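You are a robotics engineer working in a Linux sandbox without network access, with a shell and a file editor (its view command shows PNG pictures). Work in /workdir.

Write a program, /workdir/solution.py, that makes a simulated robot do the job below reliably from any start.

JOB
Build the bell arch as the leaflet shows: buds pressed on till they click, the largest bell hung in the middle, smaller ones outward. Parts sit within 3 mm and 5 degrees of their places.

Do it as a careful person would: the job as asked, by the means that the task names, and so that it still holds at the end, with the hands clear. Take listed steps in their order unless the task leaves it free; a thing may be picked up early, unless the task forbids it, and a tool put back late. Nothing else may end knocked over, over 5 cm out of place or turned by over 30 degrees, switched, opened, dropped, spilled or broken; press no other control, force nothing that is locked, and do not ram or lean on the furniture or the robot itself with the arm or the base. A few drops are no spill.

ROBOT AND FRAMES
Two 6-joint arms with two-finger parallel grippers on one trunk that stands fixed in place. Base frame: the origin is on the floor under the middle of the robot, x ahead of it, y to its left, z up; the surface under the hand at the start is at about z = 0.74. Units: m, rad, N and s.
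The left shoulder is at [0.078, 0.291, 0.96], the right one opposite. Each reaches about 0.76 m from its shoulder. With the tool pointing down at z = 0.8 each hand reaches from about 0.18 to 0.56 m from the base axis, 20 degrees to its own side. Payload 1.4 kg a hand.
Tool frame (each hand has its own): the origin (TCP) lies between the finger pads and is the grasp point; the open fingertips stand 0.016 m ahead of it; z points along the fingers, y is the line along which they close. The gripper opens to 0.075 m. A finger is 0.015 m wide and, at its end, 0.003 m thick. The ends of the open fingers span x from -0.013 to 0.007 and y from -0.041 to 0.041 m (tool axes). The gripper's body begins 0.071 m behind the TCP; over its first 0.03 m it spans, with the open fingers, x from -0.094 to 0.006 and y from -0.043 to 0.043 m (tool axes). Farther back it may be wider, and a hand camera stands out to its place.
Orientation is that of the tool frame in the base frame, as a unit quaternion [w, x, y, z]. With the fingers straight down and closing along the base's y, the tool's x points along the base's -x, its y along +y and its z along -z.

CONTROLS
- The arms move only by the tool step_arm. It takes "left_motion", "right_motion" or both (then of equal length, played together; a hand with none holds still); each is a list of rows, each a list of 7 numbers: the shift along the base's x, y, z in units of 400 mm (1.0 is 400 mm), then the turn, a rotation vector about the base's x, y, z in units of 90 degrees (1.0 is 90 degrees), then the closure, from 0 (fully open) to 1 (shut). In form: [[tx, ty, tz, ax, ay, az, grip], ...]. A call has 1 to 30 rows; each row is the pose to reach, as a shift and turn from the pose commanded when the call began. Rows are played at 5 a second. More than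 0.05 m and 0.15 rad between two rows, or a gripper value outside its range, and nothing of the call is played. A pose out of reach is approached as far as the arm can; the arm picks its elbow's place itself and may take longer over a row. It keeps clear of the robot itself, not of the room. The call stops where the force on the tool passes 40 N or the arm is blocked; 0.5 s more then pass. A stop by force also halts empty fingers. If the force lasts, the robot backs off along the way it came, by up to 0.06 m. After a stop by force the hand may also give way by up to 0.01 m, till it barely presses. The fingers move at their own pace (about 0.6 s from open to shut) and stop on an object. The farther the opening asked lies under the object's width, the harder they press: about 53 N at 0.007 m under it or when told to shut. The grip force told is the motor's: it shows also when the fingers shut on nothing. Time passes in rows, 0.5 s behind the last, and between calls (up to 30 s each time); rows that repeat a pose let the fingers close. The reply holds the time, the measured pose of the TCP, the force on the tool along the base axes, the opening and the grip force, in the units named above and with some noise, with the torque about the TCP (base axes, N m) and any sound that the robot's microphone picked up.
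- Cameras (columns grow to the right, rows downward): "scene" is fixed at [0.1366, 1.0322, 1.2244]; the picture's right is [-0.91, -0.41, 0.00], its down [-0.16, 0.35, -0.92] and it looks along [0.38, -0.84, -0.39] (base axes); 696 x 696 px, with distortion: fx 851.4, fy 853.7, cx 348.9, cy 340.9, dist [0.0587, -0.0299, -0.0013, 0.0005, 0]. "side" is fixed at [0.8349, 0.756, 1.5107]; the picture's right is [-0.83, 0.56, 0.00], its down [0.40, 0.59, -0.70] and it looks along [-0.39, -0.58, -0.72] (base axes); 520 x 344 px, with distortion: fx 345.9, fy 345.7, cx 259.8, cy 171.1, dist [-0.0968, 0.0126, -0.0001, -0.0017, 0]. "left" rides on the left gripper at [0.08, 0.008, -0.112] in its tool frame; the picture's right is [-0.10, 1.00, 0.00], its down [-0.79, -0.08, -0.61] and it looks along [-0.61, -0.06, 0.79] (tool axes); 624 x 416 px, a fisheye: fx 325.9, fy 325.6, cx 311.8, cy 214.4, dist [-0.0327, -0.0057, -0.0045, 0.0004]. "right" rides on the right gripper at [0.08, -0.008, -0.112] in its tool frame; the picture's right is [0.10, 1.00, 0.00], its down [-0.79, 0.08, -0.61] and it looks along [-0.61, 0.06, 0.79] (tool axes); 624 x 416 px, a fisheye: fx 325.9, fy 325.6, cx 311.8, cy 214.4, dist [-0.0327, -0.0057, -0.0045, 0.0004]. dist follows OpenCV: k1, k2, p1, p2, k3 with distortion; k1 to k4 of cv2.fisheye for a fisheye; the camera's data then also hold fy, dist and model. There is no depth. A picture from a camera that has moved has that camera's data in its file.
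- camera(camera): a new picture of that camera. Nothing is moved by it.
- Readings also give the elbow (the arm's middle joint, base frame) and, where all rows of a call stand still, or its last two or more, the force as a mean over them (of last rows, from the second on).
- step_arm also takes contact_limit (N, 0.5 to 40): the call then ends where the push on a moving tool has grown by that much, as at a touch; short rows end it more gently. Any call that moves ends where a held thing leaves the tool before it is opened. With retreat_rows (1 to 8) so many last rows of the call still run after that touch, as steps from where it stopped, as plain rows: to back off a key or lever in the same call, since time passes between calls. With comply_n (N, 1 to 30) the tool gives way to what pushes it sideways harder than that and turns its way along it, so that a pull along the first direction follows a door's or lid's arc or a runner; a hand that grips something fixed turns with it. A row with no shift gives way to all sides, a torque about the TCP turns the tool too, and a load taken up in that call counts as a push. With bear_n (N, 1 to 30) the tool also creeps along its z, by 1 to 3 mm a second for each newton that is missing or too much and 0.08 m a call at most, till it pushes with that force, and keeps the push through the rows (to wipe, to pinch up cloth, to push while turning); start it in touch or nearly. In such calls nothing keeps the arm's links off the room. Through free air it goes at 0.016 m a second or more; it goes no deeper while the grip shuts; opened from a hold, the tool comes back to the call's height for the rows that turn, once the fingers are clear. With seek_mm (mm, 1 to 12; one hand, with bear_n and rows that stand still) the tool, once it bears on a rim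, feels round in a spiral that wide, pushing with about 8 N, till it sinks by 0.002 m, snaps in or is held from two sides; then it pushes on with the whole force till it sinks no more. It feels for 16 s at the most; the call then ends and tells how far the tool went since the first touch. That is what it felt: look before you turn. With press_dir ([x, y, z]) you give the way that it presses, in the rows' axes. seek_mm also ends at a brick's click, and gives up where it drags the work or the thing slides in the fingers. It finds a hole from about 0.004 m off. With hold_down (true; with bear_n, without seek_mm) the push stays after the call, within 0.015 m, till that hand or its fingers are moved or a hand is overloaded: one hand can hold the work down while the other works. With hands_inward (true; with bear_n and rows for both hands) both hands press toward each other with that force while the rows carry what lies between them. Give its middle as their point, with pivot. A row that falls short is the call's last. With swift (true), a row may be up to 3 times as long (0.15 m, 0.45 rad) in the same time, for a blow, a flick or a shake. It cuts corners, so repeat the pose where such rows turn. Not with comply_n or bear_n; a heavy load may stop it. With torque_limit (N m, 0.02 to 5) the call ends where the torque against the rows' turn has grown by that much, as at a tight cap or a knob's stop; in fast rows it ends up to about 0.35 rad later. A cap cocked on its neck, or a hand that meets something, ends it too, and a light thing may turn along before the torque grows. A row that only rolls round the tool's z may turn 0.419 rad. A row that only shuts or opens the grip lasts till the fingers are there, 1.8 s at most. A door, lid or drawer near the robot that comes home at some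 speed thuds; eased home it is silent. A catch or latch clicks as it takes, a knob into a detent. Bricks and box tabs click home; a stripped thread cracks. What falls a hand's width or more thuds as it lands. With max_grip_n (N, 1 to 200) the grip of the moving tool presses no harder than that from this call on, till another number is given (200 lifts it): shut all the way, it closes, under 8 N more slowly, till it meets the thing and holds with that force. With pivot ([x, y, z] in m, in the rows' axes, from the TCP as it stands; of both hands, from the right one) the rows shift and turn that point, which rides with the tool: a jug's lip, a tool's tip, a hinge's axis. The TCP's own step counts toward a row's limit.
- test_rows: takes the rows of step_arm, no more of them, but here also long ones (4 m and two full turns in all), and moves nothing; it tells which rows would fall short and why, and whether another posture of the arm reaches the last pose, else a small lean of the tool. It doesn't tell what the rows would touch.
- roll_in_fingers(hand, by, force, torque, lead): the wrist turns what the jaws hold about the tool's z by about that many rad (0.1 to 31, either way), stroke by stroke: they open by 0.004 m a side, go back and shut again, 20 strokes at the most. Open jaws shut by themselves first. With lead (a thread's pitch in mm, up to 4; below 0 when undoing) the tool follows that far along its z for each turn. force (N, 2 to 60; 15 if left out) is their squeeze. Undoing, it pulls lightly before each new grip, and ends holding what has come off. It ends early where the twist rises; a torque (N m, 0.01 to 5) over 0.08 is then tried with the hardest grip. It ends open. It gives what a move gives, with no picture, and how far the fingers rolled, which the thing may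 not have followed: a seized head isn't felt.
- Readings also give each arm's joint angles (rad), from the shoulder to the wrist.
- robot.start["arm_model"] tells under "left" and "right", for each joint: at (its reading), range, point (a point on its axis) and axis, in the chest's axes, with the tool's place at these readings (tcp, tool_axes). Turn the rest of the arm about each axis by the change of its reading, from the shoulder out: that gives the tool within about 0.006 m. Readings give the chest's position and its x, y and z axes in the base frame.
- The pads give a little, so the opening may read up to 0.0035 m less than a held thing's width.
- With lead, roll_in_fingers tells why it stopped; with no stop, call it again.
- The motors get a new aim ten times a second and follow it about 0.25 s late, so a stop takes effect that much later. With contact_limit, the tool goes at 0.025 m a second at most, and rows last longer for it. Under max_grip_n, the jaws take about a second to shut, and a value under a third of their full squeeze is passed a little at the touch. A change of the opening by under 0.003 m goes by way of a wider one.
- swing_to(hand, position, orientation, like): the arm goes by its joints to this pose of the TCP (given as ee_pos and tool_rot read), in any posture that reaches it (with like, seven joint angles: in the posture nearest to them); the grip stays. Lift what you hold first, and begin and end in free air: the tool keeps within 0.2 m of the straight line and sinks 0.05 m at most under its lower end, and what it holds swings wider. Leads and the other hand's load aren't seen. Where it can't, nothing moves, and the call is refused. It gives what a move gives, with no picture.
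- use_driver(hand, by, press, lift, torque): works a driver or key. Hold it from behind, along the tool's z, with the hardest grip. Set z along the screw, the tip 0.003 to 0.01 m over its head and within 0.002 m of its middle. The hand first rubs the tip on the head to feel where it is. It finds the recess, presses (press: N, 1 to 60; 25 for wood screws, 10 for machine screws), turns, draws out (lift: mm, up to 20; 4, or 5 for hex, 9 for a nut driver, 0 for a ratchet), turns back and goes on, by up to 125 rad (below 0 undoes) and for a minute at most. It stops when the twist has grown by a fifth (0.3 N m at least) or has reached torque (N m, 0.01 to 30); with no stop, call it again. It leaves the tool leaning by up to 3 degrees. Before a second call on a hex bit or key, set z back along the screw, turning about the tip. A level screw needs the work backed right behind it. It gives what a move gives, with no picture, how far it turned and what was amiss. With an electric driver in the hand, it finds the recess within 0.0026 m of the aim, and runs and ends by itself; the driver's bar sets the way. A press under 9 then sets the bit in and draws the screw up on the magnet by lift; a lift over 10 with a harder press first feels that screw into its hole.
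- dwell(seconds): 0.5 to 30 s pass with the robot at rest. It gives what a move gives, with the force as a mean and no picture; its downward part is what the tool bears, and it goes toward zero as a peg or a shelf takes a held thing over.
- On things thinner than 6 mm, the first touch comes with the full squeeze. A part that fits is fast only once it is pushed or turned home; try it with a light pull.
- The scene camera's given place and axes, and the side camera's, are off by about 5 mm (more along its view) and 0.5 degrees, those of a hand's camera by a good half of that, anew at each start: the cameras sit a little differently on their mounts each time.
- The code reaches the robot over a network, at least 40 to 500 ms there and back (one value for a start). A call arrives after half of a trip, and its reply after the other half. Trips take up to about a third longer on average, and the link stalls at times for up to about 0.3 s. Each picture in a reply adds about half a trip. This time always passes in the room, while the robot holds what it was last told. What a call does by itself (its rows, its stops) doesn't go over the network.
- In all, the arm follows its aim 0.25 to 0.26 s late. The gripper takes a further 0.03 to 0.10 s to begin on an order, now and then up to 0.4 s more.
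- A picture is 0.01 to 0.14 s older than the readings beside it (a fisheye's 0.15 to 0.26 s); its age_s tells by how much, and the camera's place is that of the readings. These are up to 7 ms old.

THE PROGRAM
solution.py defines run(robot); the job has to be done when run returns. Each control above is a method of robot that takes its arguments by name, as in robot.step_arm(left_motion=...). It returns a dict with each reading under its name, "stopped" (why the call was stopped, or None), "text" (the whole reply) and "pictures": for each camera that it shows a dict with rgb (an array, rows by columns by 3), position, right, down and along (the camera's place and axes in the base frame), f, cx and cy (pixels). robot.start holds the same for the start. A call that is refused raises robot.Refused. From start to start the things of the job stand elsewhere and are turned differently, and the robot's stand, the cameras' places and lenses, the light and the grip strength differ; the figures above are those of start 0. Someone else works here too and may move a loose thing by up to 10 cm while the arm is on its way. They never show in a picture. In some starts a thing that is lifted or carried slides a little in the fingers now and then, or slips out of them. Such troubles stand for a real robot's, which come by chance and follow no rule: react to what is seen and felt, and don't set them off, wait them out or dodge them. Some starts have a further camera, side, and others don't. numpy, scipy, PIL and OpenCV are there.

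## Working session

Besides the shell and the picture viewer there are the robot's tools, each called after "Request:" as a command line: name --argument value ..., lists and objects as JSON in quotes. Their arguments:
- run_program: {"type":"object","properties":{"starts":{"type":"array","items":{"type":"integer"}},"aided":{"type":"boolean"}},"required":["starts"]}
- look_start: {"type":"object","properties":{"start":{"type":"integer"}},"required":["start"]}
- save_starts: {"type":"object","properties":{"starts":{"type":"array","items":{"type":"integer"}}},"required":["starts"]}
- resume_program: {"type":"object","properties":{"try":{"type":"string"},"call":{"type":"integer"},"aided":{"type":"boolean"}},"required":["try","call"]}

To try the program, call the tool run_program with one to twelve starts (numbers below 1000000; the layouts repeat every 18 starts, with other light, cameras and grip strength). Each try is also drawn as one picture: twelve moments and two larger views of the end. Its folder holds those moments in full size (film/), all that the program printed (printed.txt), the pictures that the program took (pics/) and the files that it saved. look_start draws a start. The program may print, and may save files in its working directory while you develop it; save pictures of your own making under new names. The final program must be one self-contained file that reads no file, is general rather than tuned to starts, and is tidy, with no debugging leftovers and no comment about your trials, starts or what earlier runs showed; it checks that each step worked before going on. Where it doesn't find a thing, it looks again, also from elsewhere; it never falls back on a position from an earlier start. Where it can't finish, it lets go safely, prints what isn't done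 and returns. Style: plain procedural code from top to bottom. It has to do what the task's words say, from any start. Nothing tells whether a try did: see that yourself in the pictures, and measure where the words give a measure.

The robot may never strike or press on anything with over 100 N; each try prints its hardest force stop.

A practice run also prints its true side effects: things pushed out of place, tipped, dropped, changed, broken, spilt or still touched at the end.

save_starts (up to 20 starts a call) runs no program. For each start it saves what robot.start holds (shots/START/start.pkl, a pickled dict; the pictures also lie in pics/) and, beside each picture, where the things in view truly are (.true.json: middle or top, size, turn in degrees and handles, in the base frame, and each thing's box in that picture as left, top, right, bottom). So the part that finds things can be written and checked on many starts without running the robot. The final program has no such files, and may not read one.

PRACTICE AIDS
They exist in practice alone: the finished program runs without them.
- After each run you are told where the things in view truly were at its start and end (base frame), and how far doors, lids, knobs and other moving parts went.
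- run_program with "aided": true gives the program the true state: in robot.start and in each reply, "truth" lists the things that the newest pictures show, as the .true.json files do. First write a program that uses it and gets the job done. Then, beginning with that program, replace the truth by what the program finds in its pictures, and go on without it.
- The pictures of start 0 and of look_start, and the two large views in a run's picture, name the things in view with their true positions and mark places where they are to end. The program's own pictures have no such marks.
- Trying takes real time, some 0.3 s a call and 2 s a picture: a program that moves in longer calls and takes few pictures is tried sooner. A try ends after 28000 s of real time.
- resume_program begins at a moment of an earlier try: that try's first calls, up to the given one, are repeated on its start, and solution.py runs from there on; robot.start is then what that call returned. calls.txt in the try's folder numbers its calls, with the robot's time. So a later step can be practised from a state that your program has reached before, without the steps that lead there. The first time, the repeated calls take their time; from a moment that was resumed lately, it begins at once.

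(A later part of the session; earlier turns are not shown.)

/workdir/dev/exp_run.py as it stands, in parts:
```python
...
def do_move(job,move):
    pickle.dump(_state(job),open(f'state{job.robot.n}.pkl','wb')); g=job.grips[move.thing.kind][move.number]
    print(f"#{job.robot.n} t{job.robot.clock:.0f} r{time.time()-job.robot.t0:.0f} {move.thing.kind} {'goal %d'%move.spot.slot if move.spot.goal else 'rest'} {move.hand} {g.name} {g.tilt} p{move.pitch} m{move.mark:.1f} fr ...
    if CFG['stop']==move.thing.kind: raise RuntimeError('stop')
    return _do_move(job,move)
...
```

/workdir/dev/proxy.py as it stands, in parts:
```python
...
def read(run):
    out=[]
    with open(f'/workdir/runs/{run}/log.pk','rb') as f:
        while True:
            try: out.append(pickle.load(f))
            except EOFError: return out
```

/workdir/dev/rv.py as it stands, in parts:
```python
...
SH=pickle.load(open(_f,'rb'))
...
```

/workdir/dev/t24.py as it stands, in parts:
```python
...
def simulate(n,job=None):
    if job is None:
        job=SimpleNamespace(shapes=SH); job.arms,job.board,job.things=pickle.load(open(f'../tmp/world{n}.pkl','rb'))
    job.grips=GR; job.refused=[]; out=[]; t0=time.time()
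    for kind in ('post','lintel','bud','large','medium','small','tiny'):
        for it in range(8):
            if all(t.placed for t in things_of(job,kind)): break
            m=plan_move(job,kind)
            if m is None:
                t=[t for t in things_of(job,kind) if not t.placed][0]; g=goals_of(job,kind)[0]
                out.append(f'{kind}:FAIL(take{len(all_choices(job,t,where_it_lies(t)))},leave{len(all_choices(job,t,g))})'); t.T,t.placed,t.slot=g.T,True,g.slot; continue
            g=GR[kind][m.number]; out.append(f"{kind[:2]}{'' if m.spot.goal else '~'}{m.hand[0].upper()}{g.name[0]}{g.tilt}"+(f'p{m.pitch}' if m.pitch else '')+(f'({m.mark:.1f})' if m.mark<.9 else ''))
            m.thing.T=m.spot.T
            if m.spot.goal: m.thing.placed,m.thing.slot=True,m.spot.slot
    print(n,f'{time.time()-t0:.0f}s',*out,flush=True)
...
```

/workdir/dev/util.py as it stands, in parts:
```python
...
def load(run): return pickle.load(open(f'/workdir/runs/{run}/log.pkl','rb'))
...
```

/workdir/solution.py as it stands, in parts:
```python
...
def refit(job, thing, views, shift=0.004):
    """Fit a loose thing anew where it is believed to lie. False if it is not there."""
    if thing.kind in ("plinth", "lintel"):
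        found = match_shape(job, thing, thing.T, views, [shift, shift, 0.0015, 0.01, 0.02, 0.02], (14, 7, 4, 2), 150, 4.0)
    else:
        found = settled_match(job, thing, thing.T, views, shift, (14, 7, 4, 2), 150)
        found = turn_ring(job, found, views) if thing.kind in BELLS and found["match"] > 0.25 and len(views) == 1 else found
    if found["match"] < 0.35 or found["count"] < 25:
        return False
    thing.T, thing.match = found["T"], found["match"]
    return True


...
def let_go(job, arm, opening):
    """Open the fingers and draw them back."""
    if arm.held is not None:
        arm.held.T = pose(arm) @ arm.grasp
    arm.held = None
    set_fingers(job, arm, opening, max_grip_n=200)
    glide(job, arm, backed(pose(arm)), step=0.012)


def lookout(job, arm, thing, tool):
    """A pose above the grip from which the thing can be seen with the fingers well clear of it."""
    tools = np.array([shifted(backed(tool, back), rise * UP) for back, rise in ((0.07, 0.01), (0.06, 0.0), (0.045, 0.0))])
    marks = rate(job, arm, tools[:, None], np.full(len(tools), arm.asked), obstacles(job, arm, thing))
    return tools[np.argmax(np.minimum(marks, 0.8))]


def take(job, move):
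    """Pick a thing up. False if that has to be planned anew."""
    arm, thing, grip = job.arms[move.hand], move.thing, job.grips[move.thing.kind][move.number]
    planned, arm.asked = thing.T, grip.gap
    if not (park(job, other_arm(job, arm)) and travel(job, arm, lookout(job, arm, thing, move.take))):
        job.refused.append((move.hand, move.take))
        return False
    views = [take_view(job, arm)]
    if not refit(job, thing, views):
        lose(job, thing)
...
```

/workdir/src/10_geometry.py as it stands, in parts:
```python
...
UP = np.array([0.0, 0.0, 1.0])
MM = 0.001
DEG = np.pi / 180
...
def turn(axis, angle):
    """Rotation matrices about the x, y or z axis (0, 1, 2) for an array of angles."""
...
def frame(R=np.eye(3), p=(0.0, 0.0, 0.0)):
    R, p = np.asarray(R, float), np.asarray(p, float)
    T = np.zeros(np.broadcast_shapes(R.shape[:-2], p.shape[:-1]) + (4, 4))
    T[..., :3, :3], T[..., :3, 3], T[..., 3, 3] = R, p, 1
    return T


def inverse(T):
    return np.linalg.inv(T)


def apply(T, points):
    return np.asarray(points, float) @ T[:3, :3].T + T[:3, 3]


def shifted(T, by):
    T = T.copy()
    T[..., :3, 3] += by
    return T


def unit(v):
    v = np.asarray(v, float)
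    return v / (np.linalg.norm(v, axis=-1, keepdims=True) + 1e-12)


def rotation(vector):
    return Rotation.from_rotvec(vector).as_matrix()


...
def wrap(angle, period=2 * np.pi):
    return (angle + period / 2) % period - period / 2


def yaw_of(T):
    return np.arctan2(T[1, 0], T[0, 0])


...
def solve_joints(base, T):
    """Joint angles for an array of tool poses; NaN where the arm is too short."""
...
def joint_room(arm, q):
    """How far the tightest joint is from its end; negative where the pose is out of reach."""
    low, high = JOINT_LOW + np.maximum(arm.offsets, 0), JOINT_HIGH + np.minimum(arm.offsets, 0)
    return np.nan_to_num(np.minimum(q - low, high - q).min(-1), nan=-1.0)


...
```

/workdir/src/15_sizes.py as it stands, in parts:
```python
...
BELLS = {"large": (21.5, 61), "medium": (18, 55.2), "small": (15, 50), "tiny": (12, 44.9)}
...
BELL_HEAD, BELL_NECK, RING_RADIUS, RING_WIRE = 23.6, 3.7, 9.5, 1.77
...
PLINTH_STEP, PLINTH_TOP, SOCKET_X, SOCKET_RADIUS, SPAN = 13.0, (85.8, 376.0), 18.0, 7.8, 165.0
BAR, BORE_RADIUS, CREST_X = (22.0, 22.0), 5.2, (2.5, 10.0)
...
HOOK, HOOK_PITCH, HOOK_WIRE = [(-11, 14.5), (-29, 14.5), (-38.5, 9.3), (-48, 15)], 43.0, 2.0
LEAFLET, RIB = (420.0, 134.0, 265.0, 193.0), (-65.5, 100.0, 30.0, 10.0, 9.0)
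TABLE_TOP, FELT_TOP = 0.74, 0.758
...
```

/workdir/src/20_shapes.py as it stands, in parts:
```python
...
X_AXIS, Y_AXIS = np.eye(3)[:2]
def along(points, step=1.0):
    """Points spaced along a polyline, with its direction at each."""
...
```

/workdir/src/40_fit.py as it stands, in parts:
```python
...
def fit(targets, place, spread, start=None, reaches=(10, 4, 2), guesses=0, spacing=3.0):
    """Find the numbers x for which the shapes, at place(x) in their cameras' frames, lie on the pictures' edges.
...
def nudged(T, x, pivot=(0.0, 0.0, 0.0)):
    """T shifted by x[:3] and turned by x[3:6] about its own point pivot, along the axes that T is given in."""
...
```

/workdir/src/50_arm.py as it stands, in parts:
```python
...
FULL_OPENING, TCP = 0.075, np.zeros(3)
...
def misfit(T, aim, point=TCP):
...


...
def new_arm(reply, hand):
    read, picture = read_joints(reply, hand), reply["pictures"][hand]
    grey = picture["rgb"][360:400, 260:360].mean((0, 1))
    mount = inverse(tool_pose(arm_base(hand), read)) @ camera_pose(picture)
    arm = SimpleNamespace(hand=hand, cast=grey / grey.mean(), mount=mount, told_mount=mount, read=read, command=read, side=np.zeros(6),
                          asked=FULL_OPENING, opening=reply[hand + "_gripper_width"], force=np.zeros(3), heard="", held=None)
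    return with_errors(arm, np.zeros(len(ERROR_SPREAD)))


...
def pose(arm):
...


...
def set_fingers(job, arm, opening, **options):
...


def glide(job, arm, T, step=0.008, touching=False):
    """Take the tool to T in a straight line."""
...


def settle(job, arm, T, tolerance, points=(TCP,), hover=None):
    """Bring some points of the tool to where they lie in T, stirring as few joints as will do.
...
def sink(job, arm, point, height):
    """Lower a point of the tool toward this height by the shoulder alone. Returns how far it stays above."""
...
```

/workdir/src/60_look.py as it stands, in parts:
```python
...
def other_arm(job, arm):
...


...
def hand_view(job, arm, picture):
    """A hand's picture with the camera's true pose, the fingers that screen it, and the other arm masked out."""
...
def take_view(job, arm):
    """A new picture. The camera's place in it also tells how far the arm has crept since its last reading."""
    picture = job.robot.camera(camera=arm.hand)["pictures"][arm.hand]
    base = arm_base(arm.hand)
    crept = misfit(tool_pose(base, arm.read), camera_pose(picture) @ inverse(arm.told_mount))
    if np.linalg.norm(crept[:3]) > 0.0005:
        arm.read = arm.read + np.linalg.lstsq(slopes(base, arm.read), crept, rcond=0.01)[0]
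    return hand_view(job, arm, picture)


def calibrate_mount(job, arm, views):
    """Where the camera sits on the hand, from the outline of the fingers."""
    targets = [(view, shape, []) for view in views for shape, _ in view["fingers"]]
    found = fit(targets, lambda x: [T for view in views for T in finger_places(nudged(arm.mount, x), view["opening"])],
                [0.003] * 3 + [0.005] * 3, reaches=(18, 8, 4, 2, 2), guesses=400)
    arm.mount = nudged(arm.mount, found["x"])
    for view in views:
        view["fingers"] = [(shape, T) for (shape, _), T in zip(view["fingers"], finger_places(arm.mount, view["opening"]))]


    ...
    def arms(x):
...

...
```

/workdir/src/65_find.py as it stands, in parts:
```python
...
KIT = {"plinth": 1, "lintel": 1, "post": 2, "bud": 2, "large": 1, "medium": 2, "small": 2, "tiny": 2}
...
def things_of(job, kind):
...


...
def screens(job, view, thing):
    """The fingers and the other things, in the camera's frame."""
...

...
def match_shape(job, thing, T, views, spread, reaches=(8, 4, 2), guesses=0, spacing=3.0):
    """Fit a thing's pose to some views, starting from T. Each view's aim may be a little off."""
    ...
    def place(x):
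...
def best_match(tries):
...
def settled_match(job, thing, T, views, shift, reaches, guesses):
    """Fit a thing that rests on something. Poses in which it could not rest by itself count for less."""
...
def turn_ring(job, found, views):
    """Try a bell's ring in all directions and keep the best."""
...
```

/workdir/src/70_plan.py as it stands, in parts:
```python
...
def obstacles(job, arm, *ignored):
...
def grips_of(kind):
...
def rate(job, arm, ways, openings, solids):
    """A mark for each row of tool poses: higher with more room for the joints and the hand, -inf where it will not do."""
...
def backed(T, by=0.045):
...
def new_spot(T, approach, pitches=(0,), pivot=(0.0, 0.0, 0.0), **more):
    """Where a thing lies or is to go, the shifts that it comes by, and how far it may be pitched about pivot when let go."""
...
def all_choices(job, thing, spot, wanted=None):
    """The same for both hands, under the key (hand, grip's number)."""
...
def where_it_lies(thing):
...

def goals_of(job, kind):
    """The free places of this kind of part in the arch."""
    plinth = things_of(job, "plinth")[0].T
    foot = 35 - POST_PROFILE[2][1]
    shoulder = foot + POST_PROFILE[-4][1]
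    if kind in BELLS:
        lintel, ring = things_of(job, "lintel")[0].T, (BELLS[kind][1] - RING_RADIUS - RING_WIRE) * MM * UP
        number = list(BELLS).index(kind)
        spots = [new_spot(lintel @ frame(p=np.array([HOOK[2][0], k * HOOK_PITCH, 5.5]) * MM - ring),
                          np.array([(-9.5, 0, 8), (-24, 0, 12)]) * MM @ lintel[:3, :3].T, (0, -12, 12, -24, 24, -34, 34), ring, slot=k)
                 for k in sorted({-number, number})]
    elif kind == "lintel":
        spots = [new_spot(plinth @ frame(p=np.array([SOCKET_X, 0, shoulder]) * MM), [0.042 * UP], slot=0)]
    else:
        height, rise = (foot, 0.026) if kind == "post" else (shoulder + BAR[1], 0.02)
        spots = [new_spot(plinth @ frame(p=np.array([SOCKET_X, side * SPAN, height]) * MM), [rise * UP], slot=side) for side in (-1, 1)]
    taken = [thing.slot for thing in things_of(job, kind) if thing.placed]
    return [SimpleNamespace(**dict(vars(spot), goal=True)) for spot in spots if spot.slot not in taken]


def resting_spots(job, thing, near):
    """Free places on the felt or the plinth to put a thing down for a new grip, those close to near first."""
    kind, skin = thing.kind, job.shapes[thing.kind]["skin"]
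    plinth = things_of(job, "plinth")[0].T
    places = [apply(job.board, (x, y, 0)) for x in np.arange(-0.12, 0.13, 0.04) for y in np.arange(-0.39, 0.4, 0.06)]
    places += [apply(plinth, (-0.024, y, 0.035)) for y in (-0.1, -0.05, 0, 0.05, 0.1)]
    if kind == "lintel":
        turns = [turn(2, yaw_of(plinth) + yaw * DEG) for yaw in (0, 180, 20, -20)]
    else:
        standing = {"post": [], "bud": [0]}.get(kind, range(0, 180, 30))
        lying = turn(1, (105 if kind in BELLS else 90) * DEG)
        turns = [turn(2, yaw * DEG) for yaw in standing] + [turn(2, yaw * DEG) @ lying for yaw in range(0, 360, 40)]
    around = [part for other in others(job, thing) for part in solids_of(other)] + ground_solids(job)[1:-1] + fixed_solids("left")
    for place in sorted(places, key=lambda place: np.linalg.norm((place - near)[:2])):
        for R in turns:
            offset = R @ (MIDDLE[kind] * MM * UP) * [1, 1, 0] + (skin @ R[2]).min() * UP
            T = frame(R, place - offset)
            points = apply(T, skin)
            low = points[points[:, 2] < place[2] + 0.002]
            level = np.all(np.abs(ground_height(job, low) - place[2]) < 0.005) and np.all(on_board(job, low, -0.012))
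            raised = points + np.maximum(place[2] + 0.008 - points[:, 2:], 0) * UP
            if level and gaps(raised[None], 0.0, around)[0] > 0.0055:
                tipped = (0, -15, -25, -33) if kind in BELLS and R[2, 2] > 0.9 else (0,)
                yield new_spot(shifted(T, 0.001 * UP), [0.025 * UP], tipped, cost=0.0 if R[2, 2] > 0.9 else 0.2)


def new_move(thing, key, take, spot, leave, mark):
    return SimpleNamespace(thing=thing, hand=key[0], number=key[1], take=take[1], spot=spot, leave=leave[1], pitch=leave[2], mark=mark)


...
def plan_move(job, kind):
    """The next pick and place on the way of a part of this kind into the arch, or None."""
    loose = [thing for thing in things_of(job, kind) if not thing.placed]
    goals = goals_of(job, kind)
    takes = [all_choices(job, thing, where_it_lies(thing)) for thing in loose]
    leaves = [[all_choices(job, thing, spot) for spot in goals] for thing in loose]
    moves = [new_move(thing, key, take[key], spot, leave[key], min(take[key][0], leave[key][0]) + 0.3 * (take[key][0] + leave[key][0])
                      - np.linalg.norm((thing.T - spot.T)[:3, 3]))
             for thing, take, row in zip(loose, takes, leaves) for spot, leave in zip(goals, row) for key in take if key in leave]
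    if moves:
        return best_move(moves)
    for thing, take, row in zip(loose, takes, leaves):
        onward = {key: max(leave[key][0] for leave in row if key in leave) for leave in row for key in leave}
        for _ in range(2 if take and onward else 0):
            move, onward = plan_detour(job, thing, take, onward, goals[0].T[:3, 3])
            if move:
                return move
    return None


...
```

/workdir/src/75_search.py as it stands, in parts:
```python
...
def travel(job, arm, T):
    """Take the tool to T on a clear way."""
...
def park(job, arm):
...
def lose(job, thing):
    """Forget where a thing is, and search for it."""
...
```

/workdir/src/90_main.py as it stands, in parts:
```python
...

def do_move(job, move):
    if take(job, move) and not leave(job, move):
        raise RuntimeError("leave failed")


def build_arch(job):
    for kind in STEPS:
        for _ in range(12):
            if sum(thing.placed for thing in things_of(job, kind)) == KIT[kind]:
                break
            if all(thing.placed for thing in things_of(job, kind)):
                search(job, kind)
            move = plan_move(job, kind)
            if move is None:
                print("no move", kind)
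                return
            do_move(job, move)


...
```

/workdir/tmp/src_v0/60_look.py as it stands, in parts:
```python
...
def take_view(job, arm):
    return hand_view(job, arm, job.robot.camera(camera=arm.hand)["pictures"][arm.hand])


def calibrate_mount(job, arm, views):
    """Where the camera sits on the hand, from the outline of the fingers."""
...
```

View /workdir/tmp/a.png

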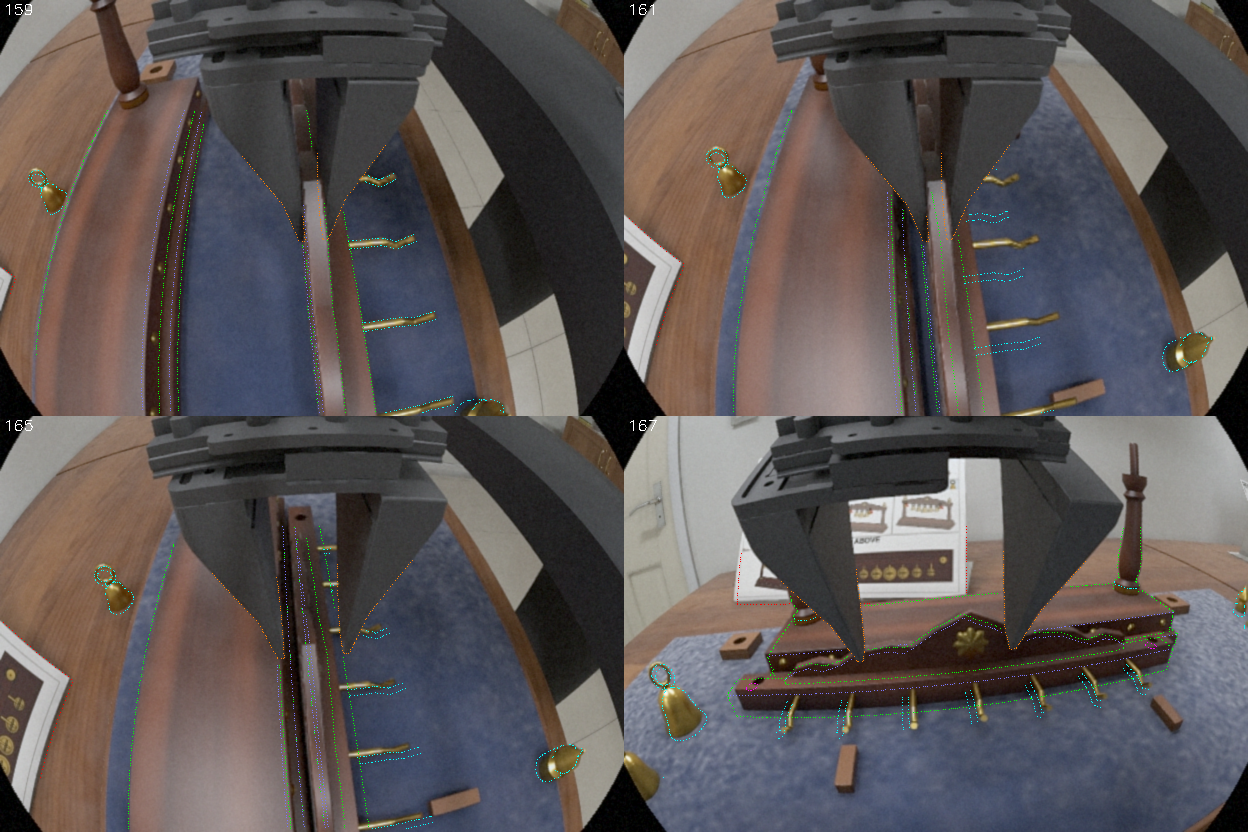

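```bash
cd /workdir && python - <<'E'
p='src/60_look.py'; s=open(p).read()
a=s.index('    """A new picture. The camera'); b=s.index("def calibrate_mount")
s=s[:a]+'    return hand_view(job, arm, job.robot.camera(camera=arm.hand)["pictures"][arm.hand])\n\n\n'+s[b:]
open(p,'w').write(s)
p='src/50_arm.py'; s=open(p).read()
s=s.replace("mount=mount, told_mount=mount, read","mount=mount, read")
open(p,'w').write(s)
p='src/70_plan.py'; s=open(p).read()
a=s.index("def goals_of"); b=s.index("def resting_spots")
s=s[:a]+'''def in_socket(plinth, slot):
    return plinth @ frame(p=np.array([SOCKET_X, slot * SPAN, 35 - ENTRY["post"]]) * MM)


def goals_of(job, kind):
    """The free places of this kind of part in the arch."""
    plinth = things_of(job, "plinth")[0].T
    shoulders = {post.slot: apply(post.T, SHOULDER * MM * UP) for post in things_of(job, "post") if post.placed}
    if kind == "post":
        spots = [new_spot(in_socket(plinth, slot), [0.026 * UP, 0.05 * UP], slot=slot) for slot in (-1, 1)]
    elif kind == "lintel":
        span = shoulders[1] - shoulders[-1]
        axes = np.array([unit(np.cross(span, UP)), unit(span), np.cross(unit(np.cross(span, UP)), unit(span))]).T
        spots = [new_spot(frame(axes, shoulders[-1] + span / 2), [0.047 * UP], slot=0)]
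    elif kind == "bud":
        spots = [new_spot(frame(plinth[:3, :3], shoulders[slot] + BAR[1] * MM * UP), [0.027 * UP], slot=slot) for slot in (-1, 1)]
    else:
        lintel, ring = things_of(job, "lintel")[0].T, (BELLS[kind][1] - RING_RADIUS - RING_WIRE) * MM * UP
        axes, number = turn(2, yaw_of(lintel)), list(BELLS).index(kind)
        spots = [new_spot(frame(axes, apply(lintel, np.array([HOOK[2][0], slot * HOOK_PITCH, HUNG_RING]) * MM) - ring),
                          np.array([(0, 0, 4), (-9, 0, 9.5), (-23, 0, 11)]) * MM @ axes.T, (0, -12, 12, -24, 24, -34, 34), ring, slot=slot)
                 for slot in sorted({-number, number})]
    taken = [thing.slot for thing in things_of(job, kind) if thing.placed]
    return [SimpleNamespace(**dict(vars(spot), goal=True)) for spot in spots if spot.slot not in taken]


'''+s[b:]
open(p,'w').write(s)
p='src/15_sizes.py'; s=open(p).read()
s=s.replace("LEAFLET, RIB =",'SHOULDER, HUNG_RING, ENTRY = 144.7, 4.0, {"post": 19.0, "lintel": 34.3, "bud": 12.3}\nLEAFLET, RIB =')
open(p,'w').write(s)
E
cat > src/80_skills.py <<'E'


# ---------------------------------------------------------------- keeping things in sight

def refit(job, thing, views, shift=0.004):
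    """Fit a loose thing anew where it is believed to lie. False if it is not there."""
    if thing.kind in ("plinth", "lintel"):
        found = match_shape(job, thing, thing.T, views, [shift, shift, 0.0015, 0.01, 0.02, 0.02], (14, 7, 4, 2), 150, 4.0)
    else:
        found = settled_match(job, thing, thing.T, views, shift, (14, 7, 4, 2), 150)
        found = turn_ring(job, found, views) if thing.kind in BELLS and found["match"] > 0.25 and len(views) == 1 else found
    if found["match"] < 0.35 or found["count"] < 25:
        return False
    flipped = thing.kind in BELLS and thing.T[:3, 1] @ found["T"][:3, 1] < 0
    thing.T, thing.match = found["T"] @ frame(turn(2, np.pi * flipped)), found["match"]
    return True


def fit_held(job, arm, view):
    """Update where the held thing sits in the fingers, allowing for a slip. False if it is not seen there."""
    thing, back, first = arm.held, inverse(arm.mount), arm.first_grasp
    pivot = inverse(first)[:3, 3]
    targets = [(view, job.shapes[thing.kind], screens(job, view, thing))]
    spin = 0.15 * np.abs(first[:3, 2]) * (thing.kind in BELLS)
    tries = []
    for slack, reaches in ((1, (6, 4, 2, 2)), (3, (14, 7, 3, 2)), (8, (36, 16, 8, 4, 2))):
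        spread = np.r_[0.0006 * slack, 0.0005, 0.0006 * slack, np.array([0.02, 0.03 * slack, 0.02]) + spin]
        found = fit(targets, lambda x: [back @ nudged(first, x, pivot)], spread, reaches=reaches, guesses=100 * slack)
        tries.append(dict(found, match=found["match"] - 0.04 * (slack > 1), slipped=slack > 1))
    found = best_match(tries)
    if found["match"] < 0.27 or arm.opening < 0.003:
        return False
    arm.grasp = nudged(first, found["x"], pivot)
    arm.first_grasp = arm.grasp if found["slipped"] else first
    thing.T, thing.match = pose(arm) @ arm.grasp, found["match"]
    return True


def arch_parts(job, *kinds):
    return [thing for thing in job.things if (thing.placed or thing.kind == "plinth") and thing.kind in (kinds or KIT)]


def fit_body(job, view, body, riders, point, spread, reaches):
    """Fit some things as one body that turns about this point, and move its riders along. False if it is not seen there."""
    centre, back = frame(p=point), inverse(view["T"])
    targets = [(view, job.shapes[thing.kind], screens(job, view, thing)) for thing in body]

    def change(x):
        return nudged(centre, x) @ inverse(centre)

    found = fit(targets, lambda x: back @ change(x) @ np.array([thing.T for thing in body]), spread, reaches=reaches, guesses=150)
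    if found["match"] < 0.33 or found["count"] < 40:
        return False
    for thing in riders:
        thing.T, thing.match = change(found["x"]) @ thing.T, found["match"]
    return True


def fit_support(job, view, kind, point):
    """Update the pose of what a part of this kind is to sit on. The posts have some play, and the lintel may lean."""
    if kind in BELLS:
        top = arch_parts(job, "lintel", "bud", *BELLS)
        return any(fit_body(job, view, arch_parts(job, "lintel"), top, point, np.array([0.002, 0.002, 0.0015, 0.006, 0.02, 0.008]) * slack,
                            (8 * slack, 6, 3, 2)) for slack in (1, 4))
    plinth, posts = things_of(job, "plinth")[0], arch_parts(job, "post")
    for post in posts:
        post.T = in_socket(plinth.T, post.slot)
    if not fit_body(job, view, arch_parts(job, "plinth", "post", "lintel"), arch_parts(job), point,
                    [0.002, 0.002, 0.001, 0.004, 0.004, 0.008], (12, 6, 3, 2)):
        return False
    for post in posts * (kind != "post"):
        fit_body(job, view, [post], [post], post.T[:3, 3], [0.0003, 0.0003, 1e-5, 1e-4, 1e-4, 1e-4], (3, 2))
    return True


# ---------------------------------------------------------------- taking and leaving

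def let_go(job, arm, opening):
    """Open the fingers and draw them back."""
    if arm.held is not None:
        arm.held.T = pose(arm) @ arm.grasp
    arm.held = None
    set_fingers(job, arm, opening, max_grip_n=200)
    glide(job, arm, backed(pose(arm)), 0.012)


def lookout(job, arm, thing, tool):
    """A pose above the grip from which the thing can be seen with the fingers well clear of it."""
    tools = np.array([shifted(backed(tool, back), rise * UP) for back, rise in ((0.07, 0.01), (0.06, 0.0), (0.045, 0.0))])
    marks = rate(job, arm, tools[:, None], np.full(len(tools), arm.asked), obstacles(job, arm, thing))
    return tools[np.argmax(np.minimum(marks, 0.8))]


def take(job, move):
    """Pick a thing up. False if that has to be planned anew."""
    arm, thing, grip = job.arms[move.hand], move.thing, move.grip
    planned, arm.asked = thing.T, grip.gap
    if not (park(job, other_arm(job, arm)) and travel(job, arm, lookout(job, arm, thing, move.take))):
        job.refused.append((move.hand, move.take))
        return False
    views = [take_view(job, arm)]
    if not refit(job, thing, views):
        lose(job, thing)
        return False
    change = misfit(planned, thing.T, grip.point)
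    if np.linalg.norm(change[:3]) > 0.008 or np.linalg.norm(change[3:]) > 0.25:
        return False
    local = inverse(planned) @ move.take
    glide(job, arm, backed(thing.T @ local, 0.03), 0.012)
    settle(job, arm, backed(thing.T @ local, 0.03), 0.003)
    views.append(take_view(job, arm))
    if not refit(job, thing, views, 0.002):
        return False
    glide(job, arm, backed(thing.T @ local, 0.012))
    glide(job, arm, thing.T @ local)
    settle(job, arm, thing.T @ local, 0.0015)
    set_fingers(job, arm, 0.0, max_grip_n=grip.force)
    move.origin, move.take = thing.T, pose(arm)
    if abs(arm.opening + 0.001 - grip.width) > 0.005:
        let_go(job, arm, grip.gap)
        job.refused.append((move.hand, move.take))
        return False
    grasp = inverse(pose(arm)) @ thing.T
    arm.held, arm.grasp = thing, shifted(grasp, (0, -apply(grasp, grip.point)[1], 0))
    arm.first_grasp = arm.grasp
    glide(job, arm, shifted(pose(arm), 0.035 * UP))
    return True


def spot_now(job, move):
    if not move.spot.goal:
        return move.spot
    return next(spot for spot in goals_of(job, move.thing.kind) if spot.slot == move.spot.slot)


def key_points(arm, spot):
    """The points of the held thing that have to be exact, in the tool's frame."""
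    return apply(arm.grasp, [SPAN * MM * Y_AXIS, -SPAN * MM * Y_AXIS] if arm.held.kind == "lintel" else [spot.pivot])


def aim_for(job, arm, move):
    """The tool's pose in which the held thing is at its spot."""
    kind, spot = move.thing.kind, spot_now(job, move)
    tool = spot.T @ inverse(move.spot.T) @ move.leave
    held = tool @ arm.grasp
    if kind == "lintel":
        tool = spot.T @ inverse(arm.grasp)
    elif kind in BELLS and spot.goal:
        tool = frame(turn(2, 0.6 * wrap(yaw_of(inverse(held) @ spot.T), np.pi))) @ tool
    elif not move.pitch:
        tool = frame(rotation(np.cross(held[:3, 2], spot.T[:3, 2]))) @ tool
    tool = shifted(tool, apply(spot.T, spot.pivot) - apply(tool @ arm.grasp, spot.pivot))
    skin = job.shapes[kind]["spots"]
    return shifted(tool, (not spot.goal) * (apply(spot.T, skin)[:, 2].min() - apply(tool @ arm.grasp, skin)[:, 2].min()) * UP)


def line_up(job, arm, move, by, tolerance, hover=None):
    """Bring the held thing to its goal shifted by so much, going by pictures of both. Returns the tool's aim, or None."""
    tool = shifted(aim_for(job, arm, move), by)
    for _ in range(3):
        settle(job, arm, tool, max(tolerance, 0.001), key_points(arm, move.spot), hover)
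        view, spot = take_view(job, arm), spot_now(job, move)
        if not (fit_held(job, arm, view) and fit_support(job, view, arm.held.kind, apply(spot.T, spot.pivot))):
            return None
        before, tool = tool, shifted(aim_for(job, arm, move), by)
        if joint_room(arm, solve_joints(arm.base, tool)) < 0:
            return None
        if max(np.linalg.norm(misfit(before, tool, point)[:3]) for point in key_points(arm, move.spot)) < max(0.003, 2 * tolerance):
            break
    settle(job, arm, tool, tolerance, key_points(arm, move.spot), hover)
    return tool


def push_home(job, arm, tool, point):
    """Push a part that has entered down to its seat; a bud has to click. False if it sticks on the way."""
    seat = apply(tool, point)[2]
    if arm.held.kind == "bud":
        for _ in range(6):
            if "snap" in arm.heard or "click" in arm.heard:
                return True
            sink(job, arm, point, min(seat, apply(pose(arm), point)[2]) - 0.004)
        return "snap" in arm.heard or "click" in arm.heard
    for _ in range(4):
        height = apply(pose(arm), point)[2] - seat
        glide(job, arm, shifted(tool, max(height - 0.014, -0.004) * UP), 0.004, touching=True)
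        print("  home", misfit(pose(arm), tool, point)[:3] * 1000, arm.force)
        if height < 0.01 and apply(pose(arm), point)[2] - seat < 0.002:
            return True
    return apply(pose(arm), point)[2] - seat < 0.004


def lower_onto(job, arm, move):
    """Lower the held part into its hole or onto its pins. Where it catches, lift it and try beside."""
    entry, depth = ENTRY[arm.held.kind] * MM, 0.011 if arm.held.kind == "lintel" else 0.007
    for ahead, aside in ((0, 0), (1, 0), (-1, 0), (0, 1), (0, -1), (2, 0), (-2, 0), (1, 1), (-1, -1), (1, -1), (-1, 1), (3, 0), (-3, 0), (0, 0)):
        across = unit(pose(arm)[:3, 1] * [1, 1, 0])
        tool = line_up(job, arm, move, entry * UP + 0.0012 * (aside * across + ahead * np.cross(across, UP)), 0.0003, 0.006)
        if tool is None:
            return False
        point, arm.heard = key_points(arm, move.spot).mean(0), ""
        for _ in range(3):
            above = sink(job, arm, point, apply(tool, point)[2] - depth)
            if above < 0.003:
                break
        print("  lower", ahead, aside, misfit(pose(arm), tool, point)[:3] * 1000, arm.force, arm.heard.split())
        if above < 0.003 and push_home(job, arm, shifted(tool, -entry * UP), point):
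            return True
        glide(job, arm, shifted(tool, 0.007 * UP), 0.005)
    return False


def hang(job, arm, move):
    """Pass the held bell's ring over the hook's tip and down into its dip, correcting the way at every step."""
    tool, corners = aim_for(job, arm, move), spot_now(job, move).approach
    for by in ((corners[2] + corners[1]) / 2, corners[1], (corners[1] + corners[0]) / 2, corners[0]):
        glide(job, arm, shifted(tool, by), 0.005)
        settle(job, arm, shifted(tool, by), 0.0025, key_points(arm, move.spot))
        print("  hang", misfit(pose(arm), shifted(tool, by), key_points(arm, move.spot)[0])[:3] * 1000, end="")
    return arm.opening > 0.003


def seated(job, thing, spot, view):
    """Whether the picture shows a part at its place in the arch."""
    thing.T = spot.T
    spread = [0.003, 0.003, 0.002, 0.2, 0.2, 0.2] if thing.kind in BELLS else [0.0015] * 3 + [0.01] * 3
    found = match_shape(job, thing, spot.T, [view], spread, (12, 6, 3, 2), 200)
    miss = misfit(spot.T, found["T"], spot.pivot)
    print("  check", round(found["match"], 2), miss[:3] * 1000, miss[3:] / DEG)
    return found["match"] > 0.33 and np.linalg.norm(miss[:2]) < 0.008 and abs(miss[2]) < 0.005


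def set_down(job, arm, move):
    if not travel(job, arm, shifted(aim_for(job, arm, move), 0.025 * UP)):
        return False
    fit_held(job, arm, take_view(job, arm))
    tool = aim_for(job, arm, move)
    glide(job, arm, shifted(tool, 0.008 * UP))
    glide(job, arm, shifted(tool, -0.003 * UP), 0.004)
    let_go(job, arm, move.grip.gap)
    move.thing.T = move.spot.T
    return True


def put_in(job, arm, move):
    """Bring the held part into the arch and let it go there. False if it is still in the hand or was lost on the way."""
    thing, start = move.thing, move.spot.approach[-1]
    if not travel(job, arm, shifted(aim_for(job, arm, move), start)) or line_up(job, arm, move, start, 0.0015 if thing.kind in BELLS else 0.003) is None:
        return False
    if not (hang if thing.kind in BELLS else lower_onto)(job, arm, move):
        return False
    let_go(job, arm, move.grip.width + 0.012)
    view, spot = take_view(job, arm), spot_now(job, move)
    fit_support(job, view, thing.kind, apply(spot.T, spot.pivot))
    if seated(job, thing, spot_now(job, move), view):
        thing.placed, thing.slot = True, spot.slot
    else:
        lose(job, thing)
    return True


def do_move(job, move):
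    """One pick and place. A thing that cannot be left as planned goes back to where it lay."""
    arm, thing = job.arms[move.hand], move.thing
    if not take(job, move):
        return
    if fit_held(job, arm, take_view(job, arm)) and (put_in if move.spot.goal else set_down)(job, arm, move):
        return
    print("  failed", arm.opening, arm.heard.split())
    job.refused.append((move.hand, move.leave))
    back = SimpleNamespace(**dict(vars(move), spot=new_spot(move.origin, []), leave=move.take, pitch=0))
    if arm.opening < 0.001 or not set_down(job, arm, back):
        let_go(job, arm, FULL_OPENING)
        lose(job, thing)
E
python - <<'E'
p='/workdir/src/90_main.py'; s=open(p).read()
a=s.index("def do_move"); b=s.index("def build_arch"); s=s[:a]+s[b:]
open(p,'w').write(s)
p='/workdir/src/70_plan.py'; s=open(p).read()
s=s.replace('''def new_move(thing, key, take, spot, leave, mark):
    return SimpleNamespace(thing=thing, hand=key[0], number=key[1], take''','''def new_move(job, thing, key, take, spot, leave, mark):
    return SimpleNamespace(thing=thing, hand=key[0], grip=job.grips[thing.kind][key[1]], take''').replace("new_move(thing, key, take[key]","new_move(job, thing, key, take[key]")
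open(p,'w').write(s)
for p in ('/workdir/dev/exp_run.py','/workdir/dev/t24.py'):
    s=open(p).read(); s=s.replace("job.grips[move.thing.kind][move.number]","move.grip").replace("GR[kind][m.number]","m.grip"); open(p,'w').write(s)
E
cd dev; cat > t34.py <<'E'
from rv import *
GR={k:grips_of(k) for k in list(KIT)[1:]}
def state(run,n):
    job=SimpleNamespace(shapes=SH,grips=GR,**pickle.load(open(f'../runs/{run}/state{n}.pkl','rb'))); return job
if __name__=='__main__':
  job=state('007_start9',150); t=things_of(job,'lintel')[0]; g=goals_of(job,'lintel')[0]
  def show(c): return {(h[0],GR['lintel'][k].name[0],GR['lintel'][k].tilt):round(v[0],1) for (h,k),v in c.items()}
  print('take',show(all_choices(job,t,where_it_lies(t)))); print('leave',show(all_choices(job,t,g)))
  for s in resting_spots(job,t,g.T[:3,3]): print(s.T[:3,3],round(yaw_of(s.T)/DEG),show(all_choices(job,t,s)))
E
python t34.py | cut -c1-330 | head -20
```

```text
take {('l', 'c', -15): np.float64(1.2), ('l', 'c', 0): np.float64(1.3), ('l', 'c', 15): np.float64(1.2), ('l', 'c', 30): np.float64(1.1), ('r', 'c', 0): np.float64(1.3), ('r', 'c', 15): np.float64(1.3), ('r', 'c', 30): np.float64(1.2), ('r', 'h', 0): np.float64(0.7)}
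leave {('l', 'h', 28): np.float64(1.0), ('l', 'h', 35): np.float64(1.4), ('l', 'h', 42): np.float64(1.3), ('l', 'h', 50): np.float64(1.2), ('l', 'h', 65): np.float64(1.1), ('l', 'h', 90): np.float64(0.4), ('r', 'h', 28): np.float64(1.0), ('r', 'h', 35): np.float64(1.4), ('r', 'h', 42): np.float64(1.3), ('r', 'h', 50): np.float64
[0.37 0.09 0.76] 0 {('l', 'c', -15): np.float64(0.3), ('l', 'c', 0): np.float64(0.4), ('l', 'h', 28): np.float64(0.4), ('r', 'h', 28): np.float64(0.4)}
[0.37 0.03 0.76] 0 {('l', 'c', 0): np.float64(0.4), ('l', 'h', 28): np.float64(0.4), ('r', 'c', 0): np.float64(0.4), ('r', 'h', 28): np.float64(0.4)}
[ 0.37 -0.03  0.76] 0 {('l', 'h', 28): np.float64(0.4), ('r', 'h', 28): np.float64(0.4)}
[ 0.37 -0.09  0.76] 0 {('l', 'h', 28): np.float64(0.4), ('r', 'h', 28): np.float64(0.4)}
```

```bash
cd /workdir && ls && wc -l src/*.py && cat build.sh
```

```text
build.sh
dev
pics
runs
shots
solution.py
src
start0
tmp
  152 src/10_geometry.py
   22 src/15_sizes.py
  179 src/20_shapes.py
  137 src/30_paths.py
  214 src/40_fit.py
  167 src/50_arm.py
  100 src/60_look.py
  264 src/65_find.py
  233 src/70_plan.py
   90 src/75_search.py
  273 src/80_skills.py
   38 src/90_main.py
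 1869 total
#!/bin/bash
cd /workdir; cat src/*.py $@ > solution.py; python -c "import ast;ast.parse(open('solution.py').read())" && wc -l solution.py
```

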